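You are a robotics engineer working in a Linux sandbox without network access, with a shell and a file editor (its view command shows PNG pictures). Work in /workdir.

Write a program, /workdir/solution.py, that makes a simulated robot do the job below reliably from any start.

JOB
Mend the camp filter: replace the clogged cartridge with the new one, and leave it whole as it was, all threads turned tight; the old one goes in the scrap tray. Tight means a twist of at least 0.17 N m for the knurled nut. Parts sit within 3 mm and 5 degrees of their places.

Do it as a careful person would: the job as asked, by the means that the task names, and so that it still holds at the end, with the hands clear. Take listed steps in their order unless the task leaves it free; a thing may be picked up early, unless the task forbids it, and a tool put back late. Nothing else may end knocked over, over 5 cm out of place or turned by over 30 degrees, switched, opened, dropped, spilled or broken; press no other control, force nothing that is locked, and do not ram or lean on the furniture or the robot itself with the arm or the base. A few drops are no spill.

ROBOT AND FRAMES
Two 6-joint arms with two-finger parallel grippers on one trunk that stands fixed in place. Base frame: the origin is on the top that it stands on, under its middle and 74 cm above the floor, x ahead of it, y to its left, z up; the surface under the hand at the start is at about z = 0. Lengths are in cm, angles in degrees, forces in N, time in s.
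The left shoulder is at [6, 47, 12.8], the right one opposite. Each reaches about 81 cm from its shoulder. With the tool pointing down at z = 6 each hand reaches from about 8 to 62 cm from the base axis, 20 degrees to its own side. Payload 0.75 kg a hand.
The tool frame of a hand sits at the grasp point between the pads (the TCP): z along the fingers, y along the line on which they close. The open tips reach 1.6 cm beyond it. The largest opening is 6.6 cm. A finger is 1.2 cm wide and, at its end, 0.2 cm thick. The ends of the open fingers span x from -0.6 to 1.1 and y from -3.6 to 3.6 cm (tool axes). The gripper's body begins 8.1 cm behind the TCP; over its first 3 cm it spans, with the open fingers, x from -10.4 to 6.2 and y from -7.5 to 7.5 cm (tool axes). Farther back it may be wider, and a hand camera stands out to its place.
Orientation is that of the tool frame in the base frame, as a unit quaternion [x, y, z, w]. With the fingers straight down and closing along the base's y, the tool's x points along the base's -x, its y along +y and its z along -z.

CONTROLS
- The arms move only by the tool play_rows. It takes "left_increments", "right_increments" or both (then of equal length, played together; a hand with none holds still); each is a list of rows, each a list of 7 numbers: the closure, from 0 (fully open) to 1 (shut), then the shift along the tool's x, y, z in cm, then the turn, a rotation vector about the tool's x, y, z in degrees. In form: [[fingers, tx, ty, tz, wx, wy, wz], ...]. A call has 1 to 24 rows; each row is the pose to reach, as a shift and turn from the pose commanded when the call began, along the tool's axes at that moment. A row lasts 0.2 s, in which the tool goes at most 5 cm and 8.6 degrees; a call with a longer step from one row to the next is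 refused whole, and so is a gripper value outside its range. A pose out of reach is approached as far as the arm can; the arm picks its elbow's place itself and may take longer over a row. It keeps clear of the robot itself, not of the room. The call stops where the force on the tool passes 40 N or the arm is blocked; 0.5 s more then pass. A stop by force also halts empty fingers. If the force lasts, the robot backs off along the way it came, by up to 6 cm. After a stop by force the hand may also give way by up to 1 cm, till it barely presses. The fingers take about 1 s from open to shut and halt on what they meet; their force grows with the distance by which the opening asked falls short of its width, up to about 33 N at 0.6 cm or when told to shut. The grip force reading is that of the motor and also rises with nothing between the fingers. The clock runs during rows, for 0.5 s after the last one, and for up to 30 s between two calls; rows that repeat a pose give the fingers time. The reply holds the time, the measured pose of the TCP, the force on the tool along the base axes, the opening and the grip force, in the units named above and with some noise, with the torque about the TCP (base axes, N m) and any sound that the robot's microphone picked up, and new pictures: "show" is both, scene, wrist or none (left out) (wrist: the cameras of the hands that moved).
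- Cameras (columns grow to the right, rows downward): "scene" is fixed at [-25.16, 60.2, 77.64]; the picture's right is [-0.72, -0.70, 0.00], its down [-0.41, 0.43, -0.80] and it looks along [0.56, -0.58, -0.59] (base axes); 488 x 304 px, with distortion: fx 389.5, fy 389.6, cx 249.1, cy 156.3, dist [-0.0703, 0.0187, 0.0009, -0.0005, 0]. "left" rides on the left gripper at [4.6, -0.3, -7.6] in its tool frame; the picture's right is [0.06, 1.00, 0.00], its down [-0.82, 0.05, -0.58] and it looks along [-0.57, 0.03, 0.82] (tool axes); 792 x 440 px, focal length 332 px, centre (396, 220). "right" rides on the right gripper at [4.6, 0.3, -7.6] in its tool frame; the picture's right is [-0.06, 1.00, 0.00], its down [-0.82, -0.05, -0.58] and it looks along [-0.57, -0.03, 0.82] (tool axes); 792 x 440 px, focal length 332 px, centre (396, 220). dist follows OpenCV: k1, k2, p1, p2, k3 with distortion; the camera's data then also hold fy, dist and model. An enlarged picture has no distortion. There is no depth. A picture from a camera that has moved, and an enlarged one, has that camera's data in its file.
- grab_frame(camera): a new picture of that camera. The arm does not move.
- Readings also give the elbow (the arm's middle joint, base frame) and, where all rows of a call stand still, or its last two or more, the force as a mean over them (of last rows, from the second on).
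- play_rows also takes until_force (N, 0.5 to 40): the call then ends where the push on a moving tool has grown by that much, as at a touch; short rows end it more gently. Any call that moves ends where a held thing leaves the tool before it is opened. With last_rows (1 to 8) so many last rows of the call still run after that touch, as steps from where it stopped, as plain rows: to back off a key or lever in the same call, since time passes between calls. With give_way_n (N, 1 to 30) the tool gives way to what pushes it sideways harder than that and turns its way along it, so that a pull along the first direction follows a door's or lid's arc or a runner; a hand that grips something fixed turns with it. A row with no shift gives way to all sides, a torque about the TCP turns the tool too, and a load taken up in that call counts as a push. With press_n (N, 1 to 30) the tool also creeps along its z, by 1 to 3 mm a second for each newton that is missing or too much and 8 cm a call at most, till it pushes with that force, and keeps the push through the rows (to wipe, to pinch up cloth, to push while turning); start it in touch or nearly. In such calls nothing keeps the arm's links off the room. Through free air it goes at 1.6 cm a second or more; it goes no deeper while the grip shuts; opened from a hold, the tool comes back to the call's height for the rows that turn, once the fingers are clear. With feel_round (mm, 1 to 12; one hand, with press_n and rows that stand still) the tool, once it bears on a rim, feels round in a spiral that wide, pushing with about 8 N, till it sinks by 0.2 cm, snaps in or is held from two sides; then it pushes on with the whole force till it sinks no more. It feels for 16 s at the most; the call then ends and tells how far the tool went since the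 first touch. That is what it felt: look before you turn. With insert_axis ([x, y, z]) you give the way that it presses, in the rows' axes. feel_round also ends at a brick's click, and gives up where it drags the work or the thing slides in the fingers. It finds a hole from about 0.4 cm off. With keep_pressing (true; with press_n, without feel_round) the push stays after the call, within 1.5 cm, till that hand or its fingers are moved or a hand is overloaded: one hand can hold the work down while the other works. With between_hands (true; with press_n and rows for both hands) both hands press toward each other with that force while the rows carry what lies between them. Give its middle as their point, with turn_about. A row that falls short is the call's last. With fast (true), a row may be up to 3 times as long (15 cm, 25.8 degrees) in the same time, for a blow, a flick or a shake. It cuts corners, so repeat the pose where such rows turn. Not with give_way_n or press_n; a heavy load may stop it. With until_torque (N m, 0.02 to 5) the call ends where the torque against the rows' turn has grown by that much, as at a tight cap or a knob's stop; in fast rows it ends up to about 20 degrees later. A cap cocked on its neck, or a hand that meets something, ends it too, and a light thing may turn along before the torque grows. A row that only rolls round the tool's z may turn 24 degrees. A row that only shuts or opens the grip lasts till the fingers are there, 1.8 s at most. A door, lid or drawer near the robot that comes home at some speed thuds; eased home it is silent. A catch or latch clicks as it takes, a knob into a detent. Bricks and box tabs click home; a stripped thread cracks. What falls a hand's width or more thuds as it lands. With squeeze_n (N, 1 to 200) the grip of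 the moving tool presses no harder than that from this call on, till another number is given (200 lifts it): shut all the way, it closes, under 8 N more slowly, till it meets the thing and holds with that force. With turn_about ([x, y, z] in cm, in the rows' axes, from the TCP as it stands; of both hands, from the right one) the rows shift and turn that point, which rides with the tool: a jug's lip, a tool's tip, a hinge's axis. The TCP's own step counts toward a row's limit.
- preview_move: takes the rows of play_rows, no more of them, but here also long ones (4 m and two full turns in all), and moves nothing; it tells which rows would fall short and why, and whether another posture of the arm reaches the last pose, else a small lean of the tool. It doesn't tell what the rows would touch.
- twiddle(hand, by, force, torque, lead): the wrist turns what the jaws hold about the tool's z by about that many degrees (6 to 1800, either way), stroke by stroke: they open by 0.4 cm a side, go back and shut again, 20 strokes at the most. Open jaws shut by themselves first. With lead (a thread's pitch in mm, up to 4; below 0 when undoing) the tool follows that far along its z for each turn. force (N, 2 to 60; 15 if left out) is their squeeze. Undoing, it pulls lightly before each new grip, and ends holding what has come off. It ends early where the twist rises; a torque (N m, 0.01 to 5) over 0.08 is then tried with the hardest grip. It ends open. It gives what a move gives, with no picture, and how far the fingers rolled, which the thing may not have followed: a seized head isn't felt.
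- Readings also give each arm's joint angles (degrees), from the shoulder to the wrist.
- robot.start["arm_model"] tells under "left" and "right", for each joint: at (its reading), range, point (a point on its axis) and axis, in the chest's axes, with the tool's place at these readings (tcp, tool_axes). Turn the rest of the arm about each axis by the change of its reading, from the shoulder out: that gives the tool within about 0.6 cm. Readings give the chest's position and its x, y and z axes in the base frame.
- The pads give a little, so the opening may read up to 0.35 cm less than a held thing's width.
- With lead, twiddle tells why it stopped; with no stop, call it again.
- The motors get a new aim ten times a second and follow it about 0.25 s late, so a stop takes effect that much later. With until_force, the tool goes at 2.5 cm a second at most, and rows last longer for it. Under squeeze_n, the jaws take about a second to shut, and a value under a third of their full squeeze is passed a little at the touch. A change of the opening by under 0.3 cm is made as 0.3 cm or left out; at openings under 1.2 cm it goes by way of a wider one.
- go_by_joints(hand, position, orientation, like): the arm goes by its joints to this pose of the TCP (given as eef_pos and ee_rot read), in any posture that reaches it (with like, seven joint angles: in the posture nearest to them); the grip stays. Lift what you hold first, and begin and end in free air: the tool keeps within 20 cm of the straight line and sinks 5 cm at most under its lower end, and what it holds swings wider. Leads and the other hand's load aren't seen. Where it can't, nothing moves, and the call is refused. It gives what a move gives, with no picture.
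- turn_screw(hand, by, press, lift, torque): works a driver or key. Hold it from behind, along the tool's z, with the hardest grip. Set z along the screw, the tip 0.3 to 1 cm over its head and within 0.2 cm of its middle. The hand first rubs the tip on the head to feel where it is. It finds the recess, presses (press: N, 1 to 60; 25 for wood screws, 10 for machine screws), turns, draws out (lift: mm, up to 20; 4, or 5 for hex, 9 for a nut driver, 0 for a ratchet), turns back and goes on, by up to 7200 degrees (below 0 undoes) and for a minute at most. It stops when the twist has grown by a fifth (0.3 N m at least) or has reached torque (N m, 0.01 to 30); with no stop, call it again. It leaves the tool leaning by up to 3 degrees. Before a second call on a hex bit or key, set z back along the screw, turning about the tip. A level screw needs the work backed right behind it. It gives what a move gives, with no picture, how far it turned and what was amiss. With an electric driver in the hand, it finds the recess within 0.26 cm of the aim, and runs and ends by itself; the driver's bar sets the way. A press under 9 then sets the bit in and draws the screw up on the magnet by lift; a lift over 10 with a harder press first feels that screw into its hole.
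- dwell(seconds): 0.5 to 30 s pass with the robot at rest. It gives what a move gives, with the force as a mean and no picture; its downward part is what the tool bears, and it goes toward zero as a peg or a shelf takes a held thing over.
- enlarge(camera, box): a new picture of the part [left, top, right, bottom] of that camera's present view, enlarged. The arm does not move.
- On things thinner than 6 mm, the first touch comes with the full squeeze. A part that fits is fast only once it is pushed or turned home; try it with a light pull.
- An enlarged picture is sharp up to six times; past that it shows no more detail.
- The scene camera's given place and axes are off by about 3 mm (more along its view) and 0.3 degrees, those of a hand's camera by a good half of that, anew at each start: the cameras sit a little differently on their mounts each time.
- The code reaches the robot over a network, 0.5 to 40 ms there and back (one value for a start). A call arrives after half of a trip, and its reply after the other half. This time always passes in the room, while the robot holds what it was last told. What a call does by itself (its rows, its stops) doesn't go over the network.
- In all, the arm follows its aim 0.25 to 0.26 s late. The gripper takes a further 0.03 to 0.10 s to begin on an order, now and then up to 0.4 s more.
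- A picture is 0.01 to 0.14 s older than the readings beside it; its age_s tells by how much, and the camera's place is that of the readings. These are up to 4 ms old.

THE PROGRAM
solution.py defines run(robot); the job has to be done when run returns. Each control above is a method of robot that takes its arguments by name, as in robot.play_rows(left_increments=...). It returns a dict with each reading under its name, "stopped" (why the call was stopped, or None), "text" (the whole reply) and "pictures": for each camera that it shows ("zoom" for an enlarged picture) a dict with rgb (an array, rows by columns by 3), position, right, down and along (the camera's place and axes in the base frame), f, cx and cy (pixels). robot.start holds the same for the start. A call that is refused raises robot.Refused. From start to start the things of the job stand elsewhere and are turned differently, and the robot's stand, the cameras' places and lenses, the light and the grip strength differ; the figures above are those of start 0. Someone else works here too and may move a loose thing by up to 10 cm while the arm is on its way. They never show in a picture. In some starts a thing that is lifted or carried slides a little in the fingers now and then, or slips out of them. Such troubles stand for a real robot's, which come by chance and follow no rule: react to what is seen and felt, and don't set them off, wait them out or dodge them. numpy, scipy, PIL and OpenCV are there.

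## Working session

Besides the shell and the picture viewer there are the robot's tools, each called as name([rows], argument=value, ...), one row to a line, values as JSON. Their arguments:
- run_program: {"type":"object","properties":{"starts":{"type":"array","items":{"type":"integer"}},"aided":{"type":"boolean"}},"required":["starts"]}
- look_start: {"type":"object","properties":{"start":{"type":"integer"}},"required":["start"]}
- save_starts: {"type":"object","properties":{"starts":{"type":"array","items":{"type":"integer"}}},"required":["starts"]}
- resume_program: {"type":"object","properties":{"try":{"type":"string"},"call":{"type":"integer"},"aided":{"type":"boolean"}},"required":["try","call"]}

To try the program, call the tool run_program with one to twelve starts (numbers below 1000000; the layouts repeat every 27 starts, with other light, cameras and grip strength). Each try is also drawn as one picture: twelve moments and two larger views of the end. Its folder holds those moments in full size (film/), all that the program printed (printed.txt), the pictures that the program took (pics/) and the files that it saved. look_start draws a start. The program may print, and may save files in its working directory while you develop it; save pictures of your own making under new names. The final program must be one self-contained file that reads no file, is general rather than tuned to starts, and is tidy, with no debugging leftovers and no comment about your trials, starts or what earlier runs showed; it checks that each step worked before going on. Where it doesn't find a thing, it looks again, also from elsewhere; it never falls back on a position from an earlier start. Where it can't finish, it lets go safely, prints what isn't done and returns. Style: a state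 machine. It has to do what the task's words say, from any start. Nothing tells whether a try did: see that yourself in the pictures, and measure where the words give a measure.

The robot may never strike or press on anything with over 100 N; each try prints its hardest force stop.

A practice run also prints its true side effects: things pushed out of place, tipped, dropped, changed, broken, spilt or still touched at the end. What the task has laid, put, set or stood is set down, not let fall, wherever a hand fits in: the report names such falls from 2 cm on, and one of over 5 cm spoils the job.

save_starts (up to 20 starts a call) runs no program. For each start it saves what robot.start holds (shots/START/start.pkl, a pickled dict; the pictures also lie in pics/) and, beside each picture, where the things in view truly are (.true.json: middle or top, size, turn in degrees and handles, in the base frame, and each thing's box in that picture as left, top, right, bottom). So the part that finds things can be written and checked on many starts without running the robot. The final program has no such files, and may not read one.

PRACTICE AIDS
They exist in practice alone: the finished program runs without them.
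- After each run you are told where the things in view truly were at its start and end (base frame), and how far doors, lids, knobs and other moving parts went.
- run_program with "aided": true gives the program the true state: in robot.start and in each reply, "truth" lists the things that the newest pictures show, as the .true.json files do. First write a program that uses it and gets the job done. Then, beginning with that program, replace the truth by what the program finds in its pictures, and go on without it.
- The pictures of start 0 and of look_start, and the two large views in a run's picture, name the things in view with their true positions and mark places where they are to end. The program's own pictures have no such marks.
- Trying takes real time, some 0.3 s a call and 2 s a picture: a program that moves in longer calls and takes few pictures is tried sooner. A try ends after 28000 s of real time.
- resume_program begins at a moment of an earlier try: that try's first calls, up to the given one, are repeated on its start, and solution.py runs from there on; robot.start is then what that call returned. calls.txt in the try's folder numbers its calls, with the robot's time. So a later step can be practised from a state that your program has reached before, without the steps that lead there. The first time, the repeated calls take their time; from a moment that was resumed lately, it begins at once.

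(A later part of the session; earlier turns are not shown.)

```bash
cd /workdir && cat src/f_job.py; cat dev/mk.sh; cat dev/sub.py
```

```text
# ---------------------------------------------------------------- the job, as a state machine

EASY_REACH, FARTHEST_REACH = 48.7, 50.0
HELPER_LEANS = [0, 15, 30, 42]


class Job(Bench):
    """Each state does one step and returns the next state."""

    def __init__(self, robot):
        super().__init__(robot)
        self.home, self.scrapped = None, False
        self.started, self.tight = set(), set(self.nuts)
        self.setbacks = (Trouble, robot.Refused)
        self.interrupted, self.failures = None, 0

    def survey(self):
        """Find the filter, calibrate both arms on it, and chart the table."""
        arms, views = (self.helper, self.arm), {}
        for arm in arms:
            arm.take_command()
            arm.open()
            arm.rest()
        for arm in arms:
            arm.gain, views[arm] = 1.0, []
            for lookout in self.lookouts(arm, 5 * self.failures):
                arm.travel(lookout)
                views[arm].append(arm.look())
            arm.gain = table_gain([view.image for view in views[arm]])
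            for view in views[arm]:
                view.image *= arm.gain
            arm.learn_from_fingers(views[arm][-1])
            views[arm] += self.calibrate(arm, views[arm])
            arm.rest()
        for arm in arms:
            for view in views[arm]:
                view.camera = arm.camera(view.q)
        views = views[self.arm] + views[self.helper]
        for part in (self.tray, self.new):
            if not self.spot(views, part, [part.kind]):
                raise Trouble(f"the {part.name} is nowhere to be seen")
        self.heights = chart(views, self.clouds())
        self.helper, self.arm = sorted(arms, key=lambda arm: arm.distance(self.pose(self.tray).p))
        pose = self.belief.filter()
        bearing = self.arm.bearing(pose.p)
        self.home = upright(pose.p, bearing + wrap(pose.yaw - bearing, 180))
        self.belief.filter_moved(0, 0, to=self.home)
        return self.make_room

    @staticmethod
    def base_patch(views):
        """The rough pose of the filter's blue base; None if these pictures do not show it."""
        colour, z, area = BASE.patch
        patches = [patch for view in views for patch in view.patches(colour, z) if 0.35 * area < patch[1] < 1.6 * area]
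        return min(patches, key=lambda patch: abs(patch[1] - area))[0] if patches else None

    def calibrate(self, arm, overview):
        """Look at the filter from several sides."""
        rough = self.base_patch(overview) if self.home is None else self.belief.filter()
        if rough is None:
            raise Trouble("the filter is nowhere to be seen")
        bearing, distance, views, fixes = arm.bearing(rough.p), arm.distance(rough.p), [], 0
        for back, z, aside, lean in ((15, 29, 0, 0), (11, 25, 35, 8), (11, 25, -35, 8), (20, 23, 0, 20)):
            lookout = arm.out(bearing, min(distance - back, 47), z + 1.5 * self.failures)
            lean += 1.5 * max(distance - back - 47, 0)
            arm.travel(Pose(lookout.p, pointing_down(bearing + aside, lean)))
            views.append(arm.look())
            arm.learn_from_fingers(views[-1])
            if self.home is None:
                self.home = self.base_patch(views) or rough
                self.belief.filter_moved(3, 6, to=self.home)
            fixes += bool(self.sees_filter(arm, views[-1], search=60 if fixes < 2 else 20))
        if fixes < 3:
            self.home = None
            raise Trouble("the filter could not be measured")
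        return views

    def work_place(self):
        """The nearest place along the filter's length at which the upright hand reaches both nuts."""
        for shift in [0, *np.arange(1.5, 25, 0.5)]:
            place = self.belief.filter() @ Pose([-shift, 0, 0])
            if self.arm.distance(place([ROD_OFFSET, 0, 0])) <= (EASY_REACH if shift else FARTHEST_REACH):
                return place
        raise Trouble("the filter cannot be brought within reach")

    def make_room(self):
        """Move the new cartridge aside if it stands where the filter has to go."""
        arm, new = self.arm, self.new
        ends, clouds = (self.belief.filter(), self.work_place()), [BASE.body, FRAME]
        if span(ends[1].p - ends[0].p) >= 1:
            clouds.append(PULLING.shifted([-4, 0, 0])(hand_cloud(FULL_OPENING)))
        track = [np.vstack([end(cloud) for end in ends]) for cloud in clouds]
        room, point = self.room(new, extra=track), self.pose(new).p
        if new.on is arm or room.gap(point) < 6.5 or room.approach(arm, CARTRIDGE, point)[0] < 2.5:
            if new.on is not arm:
                self.take(arm, new)
            self.park(arm, new, track)
        return self.draw_near

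    def slide(self, place, within):
        """Move the filter along its length, low down so that it does not tip.

        It is drawn by its hose barb, or pushed with both fingertips.
        """
        arm = self.arm
        for _ in range(4):
            way = self.belief.filter().inverse()(place.p)[0]
            if abs(way) < within:
                return
            hold = PULLING if way < 0 else PUSHING
            self.view_filter()
            arm.open(3.5 if way < 0 else FULL_OPENING)
            arm.travel(self.belief.filter() @ hold.shifted([-4, 0, 5]))
            self.look_at_filter(arm)
            arm.move(self.belief.filter() @ hold.shifted([-1.5, 0, 0.5]), speed=1)
            self.sees_filter(arm, arm.look())
            arm.move(self.belief.filter() @ hold, speed=0.4)
            if way < 0:
                arm.settle(self.belief.filter() @ hold)
                arm.shut(BARB.squeeze)
                if abs(arm.width - BARB.width) > 0.5:
                    raise Trouble("the fingers did not close well on the filter's barb")
            arm.move(place @ hold.shifted([0.5 * np.sign(way), 0, 0]), speed=0.6)
            self.belief.filter_moved(0.5 + 0.05 * abs(way), 1 + 0.4 * abs(way), to=arm.pose() @ hold.inverse())
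            arm.relax()
            arm.open(3.5 if way < 0 else FULL_OPENING)
            arm.move(place @ hold.shifted([-4, 0, 2]), speed=1)
            self.view_filter()
        raise Trouble("the filter does not slide to where it should")

    def view_filter(self):
        """Look at the filter from some way off; search for it if it is not where it was."""
        arm = self.arm
        for aside in (0, 0, 20, -20):
            pose = self.belief.filter()
            arm.travel(arm.out(arm.bearing(pose.p) + aside, min(arm.distance(pose.p) - 16, 47), 26, 5), self.hang(arm))
            view = arm.look()
            if self.sees_filter(arm, view, search=30):
                return
            patch = self.base_patch([view])
            if patch:
                self.belief.filter_moved(1.5, 5, to=upright(patch.p, pose.yaw + wrap(patch.yaw - pose.yaw, 180)))
        raise Trouble("the filter is not where it was")

    def draw_near(self):
        self.slide(self.work_place(), within=1)
        return self.take_apart

    def take_apart(self):
        """Take off the topmost part and park it."""
        part = next((part for part in self.nuts + self.stack[::-1] if part.on != TABLE), None)
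        if part is None:
            return self.take_out_old
        if part.on == FILTER and part in self.nuts:
            self.come_to_nut(part)
            if len(self.tight) == 2:
                self.find_roll_axis()
            self.tight.clear()
            self.unscrew(part)
        elif part.on == FILTER:
            self.take(self.arm, part)
        self.park(self.arm, part)
        return self.take_apart

    def tray_leans(self, room):
        point = flat(self.pose(self.tray).p) + TRAY_FLOOR * UP
        return [lean for lean in HELPER_LEANS if room.approach(self.helper, CARTRIDGE, point, leans=[lean])[0] > 0]

    def relay_spot(self):
        """A place on the table that both arms reach: (point, yaw of the working hand)."""
        room, options = self.room(self.old, self.tray), []
        leans = self.tray_leans(room)
        for point in CELLS[22::2, ::2].reshape(-1, 3):
            if leans and self.arm.distance(point) < 57 and self.helper.distance(point) < 68 and room.gap(point) > 4.5:
                gap, yaw, _ = room.approach(self.arm, CARTRIDGE, point)
                other_gap, _, lean = room.approach(self.helper, CARTRIDGE, point, leans=leans) if gap > 1 else (0, 0, 0)
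                if other_gap > 1:
                    reach = max(self.arm.distance(point), self.helper.distance(point), 50)
                    options.append((gap + other_gap + 0.4 * min(room.gap(point), 8) - 0.04 * lean - 0.1 * reach, point, yaw))
        if not options:
            raise Trouble("there is no place where both arms reach")
        return max(options, key=lambda option: option[0])[1:]

    def helper_can_get(self, part):
        room = self.room(part, self.tray)
        return room.approach(self.helper, part.kind, self.pose(part).p, leans=self.tray_leans(room))[0] > 0.5

    def take_out_old(self):
        """Stand the clogged cartridge where the other arm can get it."""
        arm, old = self.arm, self.old
        if old.on == TABLE and span(self.pose(old)(old.kind.body).mean(0) - self.pose(self.tray).p) < 3:
            self.scrapped = True
            return self.put_together
        if old.on == FILTER or old.on == TABLE and not self.helper_can_get(old):
            self.helper.rest()
            self.take(arm, old)
        if old.on is arm:
            self.set_down(arm, old, *self.relay_spot())
        arm.rest()
        return self.scrap_old

    def scrap_old(self):
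        helper, old = self.helper, self.old
        if old.on is not helper:
            self.find(helper, self.tray)
            self.take(helper, old, self.tray_leans(self.room(old, self.tray)))
        self.find(helper, self.tray)
        point = flat(self.pose(self.tray).p) + TRAY_FLOOR * UP
        lean = angle_between(old.local.axis, -UP)
        self.set_down(helper, old, point, self.room(old, self.tray).approach(helper, CARTRIDGE, point, leans=[lean])[1])
        self.scrapped = True
        helper.rest()
        return self.put_together

    def put_together(self):
        """Put the next part on."""
        part = next((part for part in [self.new] + self.stack if part.on != FILTER or not self.sits(part)), None)
        if part is None:
            return self.start_nuts
        if part.on is not self.arm:
            self.take(self.arm, part)
        self.fit(part)
        return self.put_together

    def start_nuts(self):
        """Put the next nut on its rod."""
        nut = next((nut for nut in self.nuts if nut not in self.started), None)
        if nut is None:
            return self.run_nuts_down
        if nut.on == FILTER:
            self.come_to_nut(nut)
            self.unscrew(nut)
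        elif nut.on == TABLE:
            self.take(self.arm, nut)
        self.start_nut(nut)
        self.started.add(nut)
        return self.start_nuts

    def run_nuts_down(self):
        for nut in self.nuts[::-1]:
            self.come_to_nut(nut)
            self.run_down(nut)
        return self.tighten_nuts

    def tighten_nuts(self):
        nut = next((nut for nut in self.nuts if nut not in self.tight), None)
        if nut is None:
            return self.put_back
        self.come_to_nut(nut)
        self.tighten(nut)
        self.tight.add(nut)
        return self.tighten_nuts

    def put_back(self):
        self.slide(self.home, within=1.5)
        self.arm.rest()
        return None

    # setbacks

    def free_hand(self, arm):
        """Keep what is still held and can come along, let go of all else, and go up."""
        part = self.held(arm)
        if part and abs(arm.width - part.kind.width) > 0.7:
            self.lose(arm, part)
        elif part in self.nuts and np.linalg.norm(self.pose(part).p - self.seat(part, 0).p) < THREAD + 0.25:
            part.on, part.local = FILTER, Pose(part.seat + THREAD * UP)
        arm.relax()
        if not self.held(arm):
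            arm.open(max(arm.width + 1.2, 3.5))
        arm.move(arm.pose().raised(2), speed=0.4)
        arm.rise(self.hang(arm))
        arm.take_command()

    def is_in_place(self, part):
        """Look down on the filter to see whether a part is in its place there."""
        arm, before = self.arm, (part.kind, part.on, part.local)
        kinds = [kind for kind in part.kind.attitudes() if not kind.tilt]
        arm.open()
        arm.travel(self.seat(part, self.work_yaw(part)).raised(kinds[0].clear + 2 + self.failures) @ kinds[0].grasp())
        view = self.look_at_filter(arm)
        for kind in kinds:
            part.kind, part.on, part.local = kind, FILTER, Pose(part.seat + THREAD * UP * (kind is NUT))
            if self.sees(view, part):
                self.note_found(part)
                return True
        part.kind, part.on, part.local = before
        return False

    def check_pile(self):
        """See whether a lost part has dropped back into its place, and whether the topmost ones are still there."""
        order = [self.old, self.new] + self.stack + self.nuts
        pile = [part for part in order if part.on == FILTER]
        loose = [part for part in order[order.index(pile[-1]) + 1 if pile else 0:-2] + self.nuts if part.lost_by is self.arm]
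        for part in loose + pile[::-1]:
            if part.on == FILTER and part in self.nuts or self.is_in_place(part):
                return
            self.lose(self.arm, part)

    def recover(self):
        """Get the hands free, see how things stand, and go back to the step that failed."""
        arm, helper = self.arm, self.helper
        self.free_hand(helper)
        self.free_hand(arm)
        if self.interrupted == self.survey:
            return self.survey
        helper.rest(self.hang(helper))
        part = self.held(arm)
        if part:
            self.park(arm, part)
            self.lose(arm, part)
        self.belief.filter_moved(0.3, 1.5)
        self.view_filter()
        self.check_pile()
        for part in self.parts:
            if part.lost_by is helper:
                arm.rest()
                self.find(helper, part)
                helper.rest()
            elif part.lost_by:
                self.find(arm, part)
        return self.take_out_old if self.interrupted == self.scrap_old else self.interrupted

    def give_up(self):
        """Put down what is held, draw the arms back, and say what is not done."""
        for arm in (self.helper, self.arm):
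            try:
                self.free_hand(arm)
                if self.held(arm):
                    self.park(arm, self.held(arm))
                arm.rest()
            except self.setbacks as trouble:
                print(f"Setback: {trouble}")
        if not self.scrapped:
            print("Not done: the clogged cartridge is not in the scrap tray")
        for part in [self.new] + self.stack + self.nuts:
            if part.on != FILTER:
                print(f"Not done: the {part.name} is not on the filter")
            elif part in self.nuts and part not in self.tight:
                print(f"Not done: the {part.name} is not tight")
        if self.home and span(self.belief.filter().p - self.home.p) > 3:
            print("Not done: the filter is not back where it stood")

    def run(self, state):
        patience = 12
        while state:
            try:
                following = state()
                self.failures *= state == self.recover
            except self.setbacks as trouble:
                print(f"Setback: {trouble}")
                self.interrupted = self.interrupted if state == self.recover else state
                self.failures, patience = self.failures + 1, patience - 1
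                following = self.recover if self.failures < 4 and patience else self.give_up
            state = following


def run(robot):
    job = Job(robot)
    job.run(job.survey)
#!/bin/sh
# usage: mk.sh final | mk.sh "python lines"
cd /workdir; cat src/a_geom.py src/b_vision.py src/b2_models.py src/c_arm.py src/d_room.py src/e_work.py src/f_job.py > solution.py
if [ "$1" != final ]; then cat dev/dbg2.py >> solution.py; printf "%b\n" "$1" >> solution.py; fi
python3 -m py_compile solution.py && python3 -c "import os;os.chdir('/tmp');exec(open('/workdir/solution.py').read())"
def sub(f,a,b):
    f='/workdir/'+f; s=open(f).read(); assert s.count(a)==1,(f,a,s.count(a)); open(f,'w').write(s.replace(a,b))
def cut(f,a,b,new):
    f='/workdir/'+f; s=open(f).read(); assert s.count(a)==1,(f,a,s.count(a)); i=s.index(a); j=s.index(b,i) if b else len(s); open(f,'w').write(s[:i]+new+s[j:])
```

```bash
cd /workdir && cat dev/dbg2.py; cat dev/t33.py; echo ----; cat dev/t34.py; cat dev/lc.sh
```

```text
# ======== development only
import pickle, time, zlib, os, traceback, functools, json
np.set_printoptions(precision=2, suppress=True, linewidth=250)
_LOG = open('log.txt', 'w')
NAMES = {'dome': 'filter dome', 'yoke': 'yoke bar', 'strainer': 'strainer disc', 'near nut': 'knurled nut', 'far nut': 'knurled nut'}
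class Spy:
    def __init__(s, robot):
        s._r = robot; s.start = robot.start; s.Refused = robot.Refused; s.n = 0; s.clock = 0; s.truth = {}; s.last = robot.start; s.pics = 0
        s.note(robot.start)
    def note(s, r):
        s.clock = r.get('clock', s.clock)
        if 'right_force' in r: s.last = r
        if 'truth' in r:
            T = {}
            for x in r['truth']: T.setdefault(x['name'], []).append(x)
            s.truth = T
    def __getattr__(s, name):
        def call(**kw):
            try: r = getattr(s._r, name)(**kw)
            except s.Refused as e:
                log('  REFUSED', name, e); raise
            s.n += 1; s.note(r)
            extra = [l for l in r.get('text', '').split('\n') if l and not l.startswith(('left_', 'right_', 'clock', 'chest', 'left joints', 'right joints')) and 'times; it has' not in l and l != 'taken' and not l.startswith('stops so far')]
            if extra or r.get('stopped'): log('  ROBOT:', name, r.get('stopped'), extra)
            return r
        return call
SPY = [None]; DEPTH = [0]; JOB = [None]
def log(*a):
    print('[%d %.0fs]' % (SPY[0].n, SPY[0].clock) + ' ' * DEPTH[0], *a, file=_LOG); _LOG.flush()
def true_of(part):
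    T = SPY[0].truth.get(NAMES.get(part.name, part.name), [])
    if not T or part.local is None: return ''
    P = JOB[0].pose(part) @ getattr(part.kind, 'rest', Pose()); mid = P(UP * part.kind.standing.height / 2)
    t = min(T, key=lambda x: np.linalg.norm(np.array(x['centre']) - mid))
    s = 'true %s tilt %s err %s' % (t['centre'], t['tilt'], mid - t['centre'])
    if not part.kind.standing.is_round: s += ' yaw err %.1f' % wrap(P.yaw - t['yaw'], 180)
    return s
def true_filter():
    T = SPY[0].truth.get('filter base'); F = JOB[0].belief.filter()
    return 'F %s %.1f' % (F.p[:2], F.yaw) + (' err %s %.1f tilt %s' % (F.p[:2] - T[0]['centre'][:2], wrap(F.yaw - T[0]['yaw'], 180), T[0]['tilt']) if T else '')
def keep(view, tag, **more):
    d = dict(view.__dict__); d['image'] = cv2.imencode('.jpg', np.clip(d['image'], 0, 255).astype(np.uint8), [1, 95])[1]; d['camera'] = (view.camera.p, view.camera.R); d.update(more)
    open('v%04d_%s.pkl' % (view.n, tag.replace(' ', '_')), 'wb').write(zlib.compress(pickle.dumps(d), 1))
def short(a):
    if isinstance(a, Part): return a.name
    if isinstance(a, Arm): return a.name[0]
    if isinstance(a, Pose): return 'P%s' % a.p
    if isinstance(a, (View, list)): return ''
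    if isinstance(a, float): return '%.2f' % a
    return str(a)
def hook(cls, name, before=None, after=None):
    f = getattr(cls, name)
    @functools.wraps(f)
    def g(self, *a, **k):
        if before: log(name, *[short(x) for x in a]); DEPTH[0] += 1
        try: r = f(self, *a, **k)
        finally:
            if before: DEPTH[0] -= 1
        if after: after(self, r, *a, **k)
        return r
    setattr(cls, name, g)
for n in 'take put_right examine set_down fit unscrew start_nut tighten run_down find slide line_up close_on calibrate view_filter is_in_place'.split(): hook(Job, n, before=True)
_locate = locate; LAST = [None]
def locate(*a, **k):
    LAST[0] = _locate(*a, **k); return LAST[0]
def ms(): return '%d/%.2f' % (LAST[0].matched, LAST[0].share)
def _look(arm, view):
    view.n = SPY[0].n; view.truth = SPY[0].truth; view.hand = (arm.pose().p, arm.pose().R); view.arm = arm.name; view.width = arm.width
    view.parts = {p.name: (str(getattr(p.on, 'name', p.on)), JOB[0].pose(p).p, JOB[0].pose(p).R) for p in JOB[0].parts if p.local is not None}
    view.filter = JOB[0].belief.state[26:].copy()
    if KEEP: keep(view, arm.name[0])
hook(Arm, 'placed', after=lambda a, r, v: _look(a, r))
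hook(Job, 'sees_filter', after=lambda j, r, arm, view, **k: log('filter', arm.name[0], r, ms(), true_filter(), arm.errors()))
hook(Job, 'sees', after=lambda j, r, view, part, *a, **k: log('sees', part.name, r, ms(), part.local.p, 'tilt', LAST[0].pose.axis[:2] * 57.3, true_of(part)))
hook(Job, 'shows_strainer', after=lambda j, r, view: log('strainer shows', r))
hook(Job, 'measure', after=lambda j, r, arm, part, view: (not r or angle_between(part.local.axis, -UP) > part.kind.lean + 3) and log('measure', r, part.name, part.local.p, part.local.axis, true_of(part)))
hook(Job, 'spot', after=lambda j, r, views, part, kinds: log('spot', part.name, r, 'as', part.kind.tilt, part.local and '%.0f' % part.local.yaw, part.local and part.local.p, true_of(part)))
def F(arm): r = SPY[0].last; return 'F %s' % r[arm.name + '_force']
hook(Arm, 'nod', after=lambda a, r, d: log('nod %.2f -> %.2f' % (d, r), 'z %.2f' % a.pose().p[2], F(a)))
hook(Arm, 'shut', after=lambda a, r, s: log('shut', a.width, SPY[0].last[a.name + '_finger_force'], F(a)))
hook(Arm, 'roll', after=lambda a, r, by, *x, **k: a.closure == 1 and log('roll %.0f' % by, 'q6 %.1f lag %.1f twist %.2f' % (a.q[5], a.command[5] - a.q[5], a.twist), a.width, F(a)))
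hook(Arm, 'settle', after=lambda a, r, goal, point=(0, 0, 0), hover=0, **k: log('settled', a.pose(a.q + a.dip(hover))(point) - goal(point), goal.to(a.pose(a.q + a.dip(hover)))[3:]))
KEEP = True
KINDS = dict(NUT=NUT, YOKE=YOKE, DOME=DOME, STRAINER=STRAINER, BLOCK=BLOCK, TOPPED_BLOCK=TOPPED_BLOCK, RING=RING, CARTRIDGE=CARTRIDGE, TRAY=TRAY)
def dump(job, state):
    class P(pickle.Pickler):
        def persistent_id(s, o):
            if o is SPY[0]: return ('robot', 0)
            if o is job.setbacks: return ('setbacks', 0)
            if callable(o) and getattr(o, '__self__', None) is job: return ('state', o.__name__)
            if isinstance(o, Fallen): return ('fallen', next(k for k, v in KINDS.items() if v is o.standing), float(o.tilt))
            if isinstance(o, Kind): return ('kind', next(k for k, v in KINDS.items() if v is o))
            if isinstance(o, type) and o.__name__ in ('Arm', 'Belief', 'Part', 'Pose'): return ('class', o.__name__)
    with open('s%04d_%s.pk' % (SPY[0].n, state.__name__), 'wb') as f: P(f).dump((job.__dict__, state.__name__, SPY[0].n))
def undump(path):
    class U(pickle.Unpickler):
        def persistent_load(s, i): return SPY[0] if i[0] == 'robot' else Fallen(KINDS[i[1]], i[2]) if i[0] == 'fallen' else KINDS[i[1]] if i[0] == 'kind' else (Trouble, SPY[0].Refused) if i[0] == 'setbacks' else getattr(job, i[1]) if i[0] == 'state' else globals()[i[1]]
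    job = Job.__new__(Job); d, name, n = U(open(path, 'rb')).load(); job.__dict__.update(d); SPY[0].n = n
    b = job.belief
    for p in job.parts + [job.__dict__.get('strainer', job.old)]: p.__dict__.setdefault('lost_by', None)
    job.__dict__.setdefault('strainer', Part("strainer disc", STRAINER, (0, 0, 14), [0.8], on=TABLE))
    for a in (job.arm, job.helper): a.__dict__.setdefault('relative_calls', 99)
    if len(b.state) == 27:
        k = list(range(12)) + list(range(13, 25)) + [26, 27, 28]; s = np.zeros(29); D = np.eye(29); s[k] = b.state; D[np.ix_(k, k)] = b.doubt; b.state, b.doubt = s, D
        for a in (job.arm, job.helper): a.first = 0 if a.name == 'right' else 13
    return job, getattr(job, name)
def wrap_state(name):
    f = getattr(Job, name)
    @functools.wraps(f)
    def g(job):
        dump(job, getattr(job, name)); log('== STATE', name, time.strftime('%H:%M:%S'))
        if name == STOP_AT: return None
        try: return f(job)
        except Exception as e:
            log('!! TROUBLE', e, ' < '.join(f.name for f in traceback.extract_tb(e.__traceback__)[::-1] if f.name not in ('g', 'step'))); raise
    setattr(Job, name, g)
for n in 'survey make_room draw_near take_apart take_out_old scrap_old put_together start_nuts run_nuts_down tighten_nuts put_back recover give_up'.split(): wrap_state(n)
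RESUME = None; STOP_AT = None
def run(robot):
    SPY[0] = Spy(robot)
    try:
        if RESUME:
            job, state = undump('/workdir/runs/' + RESUME); JOB[0] = job
            job.run(state)
        else:
            JOB[0] = Job(SPY[0]); JOB[0].run(JOB[0].survey)
    except Exception:
        log(traceback.format_exc()); print(traceback.format_exc().split('\n')[-2])
    print('calls', SPY[0].n, 'clock', SPY[0].clock)
_FOL = open('follow.txt', 'w'); _follow = Arm.follow
def follow(arm, path):
    path = np.array([arm.q] + list(path)); _follow(arm, path[1:])
    who = traceback.extract_stack(limit=2)[0].name
    print(json.dumps([SPY[0].n, arm.name, who, arm.closure] + [np.round(x, 3).tolist() for x in (path[0], path[-2], path[-1], arm.command, arm.q)]), file=_FOL); _FOL.flush()
Arm.follow = follow
exec(open('/workdir/dev/ff.py').read().split("if __name__")[0])
ims=[]
for a in sys.argv[1:]:
    run,n=a.split(':'); job,v=setup(run,n); P=Pose(*v.parts['dome'][1:]); F=job.belief.filter()
    job.dome=job.stack[-2]; s=job.sight(v,job.dome,[0.4,0.4,0.4,3,3,3],0.5)
    print(a,s.matched,round(s.share,2),'before',F.inverse()(P.p),P.axis[:2]*57.3,'after',F.inverse()(s.pose.p),s.pose.axis[:2]*57.3,[(t['centre'],t['tilt']) for t in v.truth.get('filter dome',[])],F.p)
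    ims.append(cv2.resize(draw(v,DOME.edges,s.pose,s),(792,440),interpolation=cv2.INTER_AREA))
sheet(ims,2)
----
exec(open('/workdir/dev/ff.py').read().split("if __name__")[0])
from multiprocessing import Pool
def do(run):
    out=[]
    for f in sorted(glob.glob(run+'/v*_r.pkl')):
        d=pickle.loads(zlib.decompress(open(f,'rb').read()))
        if d['parts'].get('dome',[0])[0]!='right': continue
        P=Pose(*d['parts']['dome'][1:])
        if P.tilt>8: continue
        job,v=setup(run[5:],os.path.basename(f)[1:5]); dome=next(p for p in job.parts if p.name=='dome'); dome.kind=DOME; F=job.belief.filter()
        s=job.sight(v,dome,[0.4,0.4,0.4,3,3,3],0.5); q=F.inverse()(P.p); T=v.truth.get('filter dome',[{}])[0].get('tilt',-1)
        e=(s.pose.axis-P.axis)@v.hand[1]*57.3
        out.append(('inside' if span(q)<1.5 and q[2]<13 else 'over' if span(q)<1.5 else 'free',e[0],e[1],T,s.share,f[5:-6]))
    return out
if __name__=='__main__':
    R=sum(Pool(8).map(do,sorted(glob.glob('runs/033_*')+glob.glob('runs/040_*'))),[])
    for k in ('free','over','inside'):
        r=[x for x in R if x[0]==k]; a=np.array([x[1:5] for x in r]); print(k,len(r),'>1.5:',(np.hypot(a[:,0],a[:,1])>1.5).sum()); print(np.percentile(a,[0,5,50,95,100],axis=0).T)
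        print([(round(x[1],1),round(x[2],1),x[3],x[5]) for x in r if np.hypot(x[1],x[2])>1.5])
#!/bin/sh
# lc.sh run fromcall tocall
awk -v a=$2 -v b=$3 '{n=substr($1,2)+0; if (n>=a && n<=b) print}' /workdir/runs/$1/log.txt | sed 's/ \[[-0-9. ]\{50,\}\]$//' | cut -c1-${W:-230}
```

```bash
cd /workdir && grep -n "TROUBLE\|STATE" runs/040_start101/log.txt | head -60; ls runs/040_start101 | head -30
```

```text
1:[0 0s] == STATE survey 22:20:14
14:[47 50s] == STATE make_room 22:20:59
29:[72 81s] == STATE draw_near 22:21:26
39:[92 114s] == STATE take_apart 22:22:12
84:[175 228s] == STATE take_apart 22:25:09
131:[262 360s] == STATE take_apart 22:28:12
147:[285 390s] == STATE take_apart 22:28:39
166:[311 424s] == STATE take_apart 22:29:11
181:[334 454s] == STATE take_apart 22:29:44
197:[357 484s] == STATE take_apart 22:30:09
198:[357 484s] == STATE take_out_old 22:30:09
213:[382 520s] == STATE scrap_old 22:30:38
234:[415 562s] == STATE put_together 22:31:18
261:[448 596s] == STATE put_together 22:31:55
289:[483 634s] == STATE put_together 22:32:35
316:[515 670s] == STATE put_together 22:33:18
351:[567 745s] !! TROUBLE the dome did not go all the way down fit < put_together
352:[567 745s] == STATE recover 22:34:56
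369:[604 785s] == STATE put_together 22:35:35
405:[648 837s] !! TROUBLE the dome did not go all the way down fit < put_together
406:[648 837s] == STATE recover 22:36:48
422:[682 874s] == STATE put_together 22:37:37
459:[731 939s] !! TROUBLE the dome did not go all the way down fit < put_together
460:[731 939s] == STATE recover 22:39:12
477:[765 975s] == STATE put_together 22:39:48
510:[810 1032s] !! TROUBLE the dome did not go all the way down fit < put_together
511:[810 1032s] == STATE give_up 22:40:56
calls.txt
film
film.png
follow.txt
log.txt
pics
printed.txt
s0000_survey.pk
s0047_make_room.pk
s0072_draw_near.pk
s0092_take_apart.pk
s0175_take_apart.pk
s0262_take_apart.pk
s0285_take_apart.pk
s0311_take_apart.pk
s0334_take_apart.pk
s0357_take_apart.pk
s0357_take_out_old.pk
s0382_scrap_old.pk
s0415_put_together.pk
s0448_put_together.pk
s0483_put_together.pk
s0515_put_together.pk
s0567_recover.pk
s0604_put_together.pk
s0648_recover.pk
s0682_put_together.pk
s0731_recover.pk
s0765_put_together.pk
s0810_give_up.pk
```

```bash
cd /workdir && W=200 dev/lc.sh 040_start101 515 570; W=200 dev/lc.sh 040_start101 604 650
```

```text
[515 670s]  filter r True 322/0.92 F [ 37.63 -14.42] 86.5 err [ 0.43 -0.02] 0.5 tilt 0
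[515 670s]  sees carbon block True 251/0.86 [-0.07  0.   11.58] tilt [0. 0.] true [37.1, -14.5, 13.2] tilt 0 err [0.52 0.01 0.08]
[515 670s] == STATE put_together 22:33:18
[515 670s] take r dome
[515 670s]  find r dome
[518 674s]   sees dome True 107/0.86 [ 31.68 -50.67   0.02] tilt [-0.02 -0.08] true [31.2, -50.6, 7.0] tilt 0 err [ 0.48 -0.08  0.02]
[518 674s]  close_on r dome -8.12 6
[522 678s]   sees dome True 145/0.79 [ 31.73 -50.7    0.04] tilt [-0.04 -0.12] true [31.2, -50.6, 7.0] tilt 0 err [ 0.52 -0.11  0.04]
[523 679s]   nod 0.60 -> 0.55 z 16.19 F [-3.6, -0.7, 1.0]
[523 679s]   settled [ 0.08 -0.01  0.04] [ 0.21  0.96 -0.09]
[525 682s]   sees dome True 266/0.93 [ 31.74 -50.7    0.07] tilt [-0.07 -0.17] true [31.2, -50.6, 7.0] tilt 0 err [ 0.54 -0.12  0.07]
[526 682s]   settled [-0.1   0.05 -0.04] [ 0.12  0.32 -0.1 ]
[527 684s]   shut 5.8 19.8 F [-6.6, 0.5, 0.0]
[529 685s]  sees dome True 272/0.93 [ 1.19 -0.07 11.54] tilt [ 0.21 -0.04] true [31.0, -50.5, 7.9] tilt 0 err [ 0.57 -0.2   0.03]
[530 688s] fit dome
[531 688s]  sees dome True 266/0.90 [ 1.19 -0.07 11.54] tilt [ 0.36 -0.11] true [31.1, -50.5, 27.9] tilt 0 err [ 0.46 -0.19  0.02]
[535 693s]  filter r True 83/1.00 F [ 37.63 -14.42] 86.5 err [ 0.43 -0.02] 0.5 tilt 0
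[535 693s]  sees dome True 250/0.89 [ 1.18 -0.07 11.54] tilt [0.   0.48] true [37.3, -14.5, 23.9] tilt 0 err [ 0.42 -0.01 -0.05]
[535 693s]  line_up dome 51.51 12 [0. 0. 0.]
[537 694s]   filter r True 90/1.00 F [ 37.63 -14.42] 86.6 err [ 0.43 -0.02] 0.6 tilt 0
[537 694s]   sees dome True 249/0.88 [ 1.19 -0.06 11.54] tilt [0.23 0.16] true [37.2, -14.4, 22.6] tilt 0 err [ 0.41 -0.05 -0.  ]
[543 704s]   settled [-0.04 -0.    0.01] [-0.06  0.06  0.04]
[544 705s]  nod 0.45 -> 0.44 z 26.52 F [-2.7, -2.6, 0.6]
[545 706s]  nod 0.45 -> 0.60 z 25.92 F [-9.6, -10.1, -7.8]
[546 708s]  nod 0.45 -> 0.51 z 25.41 F [-7.1, -5.5, -3.8]
[546 708s]  line_up dome 51.51 0.80 [0. 0. 0.]
[548 710s]   filter r True 273/0.90 F [ 37.63 -14.43] 86.6 err [ 0.43 -0.03] 0.6 tilt 0
[549 712s]   settled [-0.   -0.04 -0.08] [-0.12 -0.06  0.06]
[550 713s]  nod 0.45 -> 0.18 z 15.51 F [-4.4, -4.4, 4.2]
[551 714s]  nod 0.45 -> 0.01 z 15.50 F [-6.2, -5.9, 5.6]
[553 716s]  nod -0.40 -> -0.27 z 15.77 F [8.3, 8.7, -2.6]
[557 728s]  nod 0.45 -> 0.02 z 15.43 F [-6.7, -6.6, 3.8]
[559 730s]  nod -0.40 -> -0.28 z 15.71 F [7.7, 8.4, -2.7]
[563 742s]  nod 0.45 -> 0.49 z 14.78 F [-3.4, -2.3, 1.3]
[564 743s]  nod 0.45 -> 0.19 z 14.60 F [-4.5, -6.6, 2.4]
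[565 744s]  nod 0.45 -> 0.01 z 14.59 F [-2.2, -3.2, 9.2]
[567 745s]  filter r True 365/0.91 F [ 37.62 -14.45] 86.6 err [ 0.42 -0.05] 0.6 tilt 0
[567 745s] !! TROUBLE the dome did not go all the way down fit < put_together
[567 745s] == STATE recover 22:34:56
[604 785s]   spot dome True as 0 69 [18.78 -7.24 -0.02] true [18.5, -7.1, 7.0] tilt 0 err [ 0.28 -0.14 -0.02]
[604 785s] == STATE put_together 22:35:35
[604 785s] take r dome
[604 785s]  find r dome
[606 787s]   sees dome True 105/0.83 [18.83 -7.17 -0.03] tilt [-0.01  0.  ] true [18.5, -7.1, 7.0] tilt 0 err [ 0.33 -0.07 -0.03]
[606 787s]  close_on r dome 72.13 6
[611 791s]   sees dome True 135/0.74 [18.88 -7.19 -0.05] tilt [-0.03  0.01] true [18.5, -7.1, 7.0] tilt 0 err [ 0.37 -0.09 -0.05]
[612 792s]   nod 0.66 -> 0.56 z 16.15 F [-1.5, -3.4, 3.0]
[612 792s]   settled [-0.03  0.04  0.1 ] [-0.59  0.26  0.31]
[614 794s]   sees dome True 237/0.81 [18.9  -7.2  -0.05] tilt [-0.06  0.  ] true [18.5, -7.1, 7.0] tilt 0 err [ 0.39 -0.1  -0.05]
[615 796s]   settled [0.01 0.11 0.06] [ 0.2  -0.05 -0.07]
[616 797s]   shut 5.8 19.6 F [0.4, -0.5, 4.5]
[618 798s]  sees dome True 249/0.86 [ 1.38 -0.06 11.59] tilt [-0.05  0.27] true [18.5, -7.3, 7.9] tilt 0 err [ 0.39 -0.01 -0.11]
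[619 800s] fit dome
[620 800s]  sees dome True 279/0.97 [ 1.38 -0.07 11.58] tilt [-0.02  0.55] true [18.5, -7.4, 28.0] tilt 0 err [ 0.31  0.02 -0.07]
[623 804s]  filter r True 78/1.00 F [ 37.59 -14.47] 86.4 err [ 0.39 -0.07] 0.4 tilt 0
[623 804s]  sees dome True 244/0.87 [ 1.38 -0.06 11.58] tilt [-0.    0.27] true [37.3, -14.5, 23.9] tilt 0 err [ 0.42 -0.05 -0.02]
[623 804s]  line_up dome 51.44 12 [0. 0. 0.]
[625 805s]   filter r True 85/1.00 F [ 37.58 -14.48] 86.5 err [ 0.38 -0.08] 0.5 tilt 0
[625 805s]   sees dome True 242/0.86 [ 1.38 -0.06 11.58] tilt [0.15 0.46] true [37.2, -14.5, 22.5] tilt 0 err [ 0.41 -0.04  0.02]
[627 807s]   nod -0.14 -> -0.01 z 26.88 F [7.3, 6.5, -1.0]
[628 808s]   nod -0.26 -> -0.04 z 26.92 F [3.0, 4.4, -5.5]
[628 808s]   settled [ 0.01 -0.06 -0.09] [-0.39  0.15  0.07]
[629 809s]  nod 0.45 -> 0.59 z 26.33 F [-4.2, -4.0, -2.3]
[630 810s]  nod 0.45 -> 0.56 z 25.77 F [-7.6, -7.0, -4.6]
[630 810s]  line_up dome 51.44 0.80 [0. 0. 0.]
[632 813s]   filter r True 272/0.93 F [ 37.58 -14.48] 86.5 err [ 0.38 -0.08] 0.5 tilt 0
[634 815s]   nod -0.18 -> -0.03 z 15.66 F [5.9, 5.3, -4.5]
[635 816s]   nod -0.30 -> -0.03 z 15.69 F [3.3, 3.0, -6.6]
[636 818s]   settled [ 0.01 -0.02 -0.11] [ 0.14 -0.02  0.01]
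[637 819s]  nod 0.45 -> 0.17 z 15.53 F [-3.9, -3.8, 4.5]
[638 820s]  nod 0.45 -> -0.00 z 15.53 F [-5.0, -5.7, 5.7]
[640 822s]  nod -0.40 -> -0.51 z 16.04 F [10.3, 11.0, 0.1]
[644 834s]  nod 0.45 -> 0.43 z 15.07 F [-1.0, -0.5, 2.4]
[645 835s]  nod 0.45 -> 0.36 z 14.71 F [-7.4, -6.9, -0.7]
[646 836s]  nod 0.45 -> -0.00 z 14.71 F [-5.8, -6.2, 4.8]
[648 837s]  filter r True 349/0.93 F [ 37.58 -14.48] 86.5 err [ 0.38 -0.08] 0.5 tilt 0
[648 837s] !! TROUBLE the dome did not go all the way down fit < put_together
[648 837s] == STATE recover 22:36:48
```

```bash
cd /workdir && ls runs | sed 's/_start.*//' | uniq -c | tail -22 | tr '\n' ' '; echo; for f in runs/02[5-9]_*/log.txt runs/03[0-8]_*/log.txt runs/040_*/log.txt; do grep -q DROPPED $f || grep -H "TROUBLE" $f | cut -c6-190; done | grep -v "^$" | head -60; cat dev/mc.py
```

```text
      4 019       1 020       1 021       1 022       1 023       1 024       1 025       1 026       8 027       1 028       1 029      12 030       1 031       1 032      12 033       3 034       1 035       1 036       1 037      12 038      12 039      12 040 
027_start0/log.txt:[638 815s] !! TROUBLE the yoke would not go on fit < put_together
027_start0/log.txt:[941 1191s] !! TROUBLE turning the far nut was stopped start_nut < start_nuts
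027_start0/log.txt:[951 1203s] !! TROUBLE the far nut is not seen in the hand inspect < hold_over < start_nut < start_nuts
027_start0/log.txt:[1147 1504s] !! TROUBLE the far nut does not take the thread start_nut < start_nuts
027_start0/log.txt:[1377 1867s] !! TROUBLE the far nut does not take the thread start_nut < start_nuts
027_start1/log.txt:[890 1154s] !! TROUBLE turning the far nut was stopped: stopped in row 7 (right hand): the held thing left the tool; the commanded pose is now the measured one turn_n
027_start1/log.txt:[900 1165s] !! TROUBLE the filter is not where it was look_at_filter < view_filter < recover
027_start1/log.txt:[909 1172s] !! TROUBLE the filter is not where it was look_at_filter < view_filter < recover
027_start1/log.txt:[936 1202s] !! TROUBLE turning the far nut was stopped: stopped in row 6 (right hand): the held thing left the tool; the commanded pose is now the measured one turn_n
027_start1/log.txt:[969 1242s] !! TROUBLE the right arm was stopped: stopped in row 1 (right hand): the held thing left the tool; the commanded pose is now the measured one play < shut 
027_start16/log.txt:[900 1139s] !! TROUBLE the far nut does not take the thread start_nut < start_nuts
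027_start16/log.txt:[910 1151s] !! TROUBLE the far nut is not seen in the hand inspect < hold_over < start_nut < start_nuts
027_start16/log.txt:[919 1158s] !! TROUBLE the far nut is not seen in the hand inspect < hold_over < start_nut < start_nuts
027_start16/log.txt:[928 1165s] !! TROUBLE the far nut is not seen in the hand inspect < hold_over < start_nut < start_nuts
027_start16/log.txt:[1054 1354s] !! TROUBLE the far nut does not take the thread start_nut < start_nuts
027_start2/log.txt:[944 1199s] !! TROUBLE the far nut does not take the thread start_nut < start_nuts
027_start2/log.txt:[1128 1493s] !! TROUBLE the far nut does not take the thread start_nut < start_nuts
027_start2/log.txt:[1232 1660s] !! TROUBLE the filter is not where it was look_at_filter < line_up < start_nut < start_nuts
027_start2/log.txt:[1240 1671s] !! TROUBLE the filter is not where it was look_at_filter < view_filter < recover
027_start2/log.txt:[1252 1684s] !! TROUBLE the filter is not where it was look_at_filter < hold_over < start_nut < start_nuts
027_start20/log.txt:[434 626s] !! TROUBLE the dome is not under the hand close_on < take < take_apart
027_start20/log.txt:[448 639s] !! TROUBLE the filter is not where it was look_at_filter < close_on < take < take_apart
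027_start20/log.txt:[462 652s] !! TROUBLE the filter is not where it was look_at_filter < close_on < take < take_apart
027_start20/log.txt:[476 665s] !! TROUBLE the filter is not where it was look_at_filter < close_on < take < take_apart
027_start20/log.txt:[490 679s] !! TROUBLE the filter is not where it was look_at_filter < close_on < take < take_apart
027_start3/log.txt:[329 446s] !! TROUBLE the right arm was stopped: stopped in row 5 (right hand): the held thing left the tool; the commanded pose is now the measured one play < follow
027_start3/log.txt:[364 483s] !! TROUBLE the clogged cartridge is nowhere to be seen find < take < scrap_old
027_start3/log.txt:[395 518s] !! TROUBLE the clogged cartridge is nowhere to be seen find < take < scrap_old
027_start3/log.txt:[426 550s] !! TROUBLE the clogged cartridge is nowhere to be seen find < take < scrap_old
027_start3/log.txt:[457 582s] !! TROUBLE the clogged cartridge is nowhere to be seen find < take < scrap_old
027_start5/log.txt:[728 920s] !! TROUBLE the right arm was stopped: stopped in row 5 (right hand): the force on the tool passed its limit at 40 N (the readings are from after the stop);
027_start5/log.txt:[966 1291s] !! TROUBLE the near nut does not take the thread start_nut < start_nuts
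027_start5/log.txt:[1216 1685s] !! TROUBLE the near nut does not take the thread start_nut < start_nuts
027_start5/log.txt:[1467 2078s] !! TROUBLE the near nut does not take the thread start_nut < start_nuts
027_start5/log.txt:[1715 2470s] !! TROUBLE the near nut does not take the thread start_nut < start_nuts
027_start9/log.txt:[438 579s] !! TROUBLE the seal ring did not go all the way down fit < put_together
027_start9/log.txt:[621 807s] !! TROUBLE the seal ring would not go on fit < put_together
027_start9/log.txt:[806 1040s] !! TROUBLE the seal ring would not go on fit < put_together
027_start9/log.txt:[991 1272s] !! TROUBLE the seal ring would not go on fit < put_together
027_start9/log.txt:[1024 1314s] !! TROUBLE the filter is not where it was look_at_filter < line_up < fit < put_together
030_start0/log.txt:[62 66s] !! TROUBLE the filter is not where it was look_at_filter < grip_nut < unscrew < take_apart
030_start0/log.txt:[497 653s] !! TROUBLE the seal ring would not go on fit < put_together
030_start0/log.txt:[754 961s] !! TROUBLE the yoke would not go on fit < put_together
030_start1/log.txt:[391 535s] !! TROUBLE the seal ring is not under the hand close_on < take < put_together
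030_start1/log.txt:[405 554s] !! TROUBLE there is no room for the hand at the seal ring take < put_together
030_start1/log.txt:[432 583s] !! TROUBLE there is no room for the hand at the seal ring take < put_together
030_start1/log.txt:[459 610s] !! TROUBLE there is no room for the hand at the seal ring take < put_together
030_start14/log.txt:[252 334s] !! TROUBLE the dome did not stay where it was put set_down < park < take_apart
030_start14/log.txt:[464 582s] !! TROUBLE the dome is not under the hand close_on < take < put_together
030_start14/log.txt:[482 601s] !! TROUBLE the dome is not under the hand close_on < take < put_together
030_start14/log.txt:[499 618s] !! TROUBLE the dome is not under the hand close_on < take < put_together
030_start14/log.txt:[517 637s] !! TROUBLE the dome is not under the hand close_on < take < put_together
030_start16/log.txt:[243 331s] !! TROUBLE the right arm was stopped: stopped in row 9 (right hand): the held thing left the tool; the commanded pose is now the measured one play < follo
030_start16/log.txt:[610 766s] !! TROUBLE the far nut is nowhere to be seen find < take < start_nuts
030_start16/log.txt:[641 795s] !! TROUBLE the far nut is nowhere to be seen find < take < start_nuts
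030_start16/log.txt:[671 822s] !! TROUBLE the far nut is nowhere to be seen find < take < start_nuts
030_start16/log.txt:[702 851s] !! TROUBLE the far nut is nowhere to be seen find < take < start_nuts
030_start18/log.txt:[441 590s] !! TROUBLE the new cartridge does not sit right fit < put_together
030_start18/log.txt:[482 634s] !! TROUBLE the new cartridge does not sit right fit < put_together
030_start2/log.txt:[315 425s] !! TROUBLE the carbon block did not stay where it was put set_down < park < take_apart
exec(open('/workdir/dev/off.py').read())
from multiprocessing import Pool
import collections
def can(job,part):
    arm,kind,pose=job.arm,part.kind,job.pose(part); room=job.room(part)
    yaws=None if kind.is_round else [pose.yaw,pose.yaw+180]
    if room.approach(arm,kind,pose.p,yaws)[0]>0: return 'direct'
    return 'aside' if LAST(job,room,part)>0 else 'NO'
def LAST(job,room,part):
    kind,pose=part.kind,job.pose(part)
    if hasattr(room,'squeeze_in'): return room.squeeze_in(job.arm,kind,pose)[0]
    return room.approach(job.arm,kind,pose.p,None if kind.is_round else [pose.yaw,pose.yaw+180],[0,15,-15,30,-30,42])[0]
def do(run):
    out=[]; rng=np.random.default_rng(1)
    for f in sorted(glob.glob(run+'/s*put_together.pk'))[:5]+sorted(glob.glob(run+'/s*start_nuts.pk'))[:2]:
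        job=undump(f); part=next((p for p in [job.new]+job.stack+job.nuts if p.on==TABLE),None)
        if part is None or part.kind.tilt: continue
        keep=part.local; others=[cv2.convexHull(c[:,:2].astype(np.float32)) for c in job.clouds(part)]+[cv2.convexHull(TRUNK[:,:2].astype(np.float32))]
        for _ in range(12):
            part.local=upright(flat(keep.p)+rng.uniform(5,10)*towards(rng.uniform(0,360)),keep.yaw+rng.uniform(-30,30))
            c=job.cloud(part); c=np.vstack([c,(c+np.roll(c,2,0))/2,(c+np.roll(c,4,0))/2])
            g=min(-cv2.pointPolygonTest(h,(float(p[0]),float(p[1])),True) for h in others for p in c[::max(1,len(c)//40)])
            if g<0.3 or height_at(job.heights,part.local.p)>1: continue
            out.append((part.name.split()[-1],can(job,part),round(g,1),round(job.arm.distance(part.local.p)),f[5:],part.local.p[:2].round()))
    return out
if __name__=='__main__':
    R=sum(Pool(8).map(do,sorted(glob.glob('runs/033_*')+glob.glob('runs/030_*'))),[])
    C=collections.Counter((r[0],r[1]) for r in R); print(sorted(C.items())); print(len(R),sum(r[1]=='NO' for r in R))
    for r in [r for r in R if r[1]=='NO'][:45]: print(*r)
```

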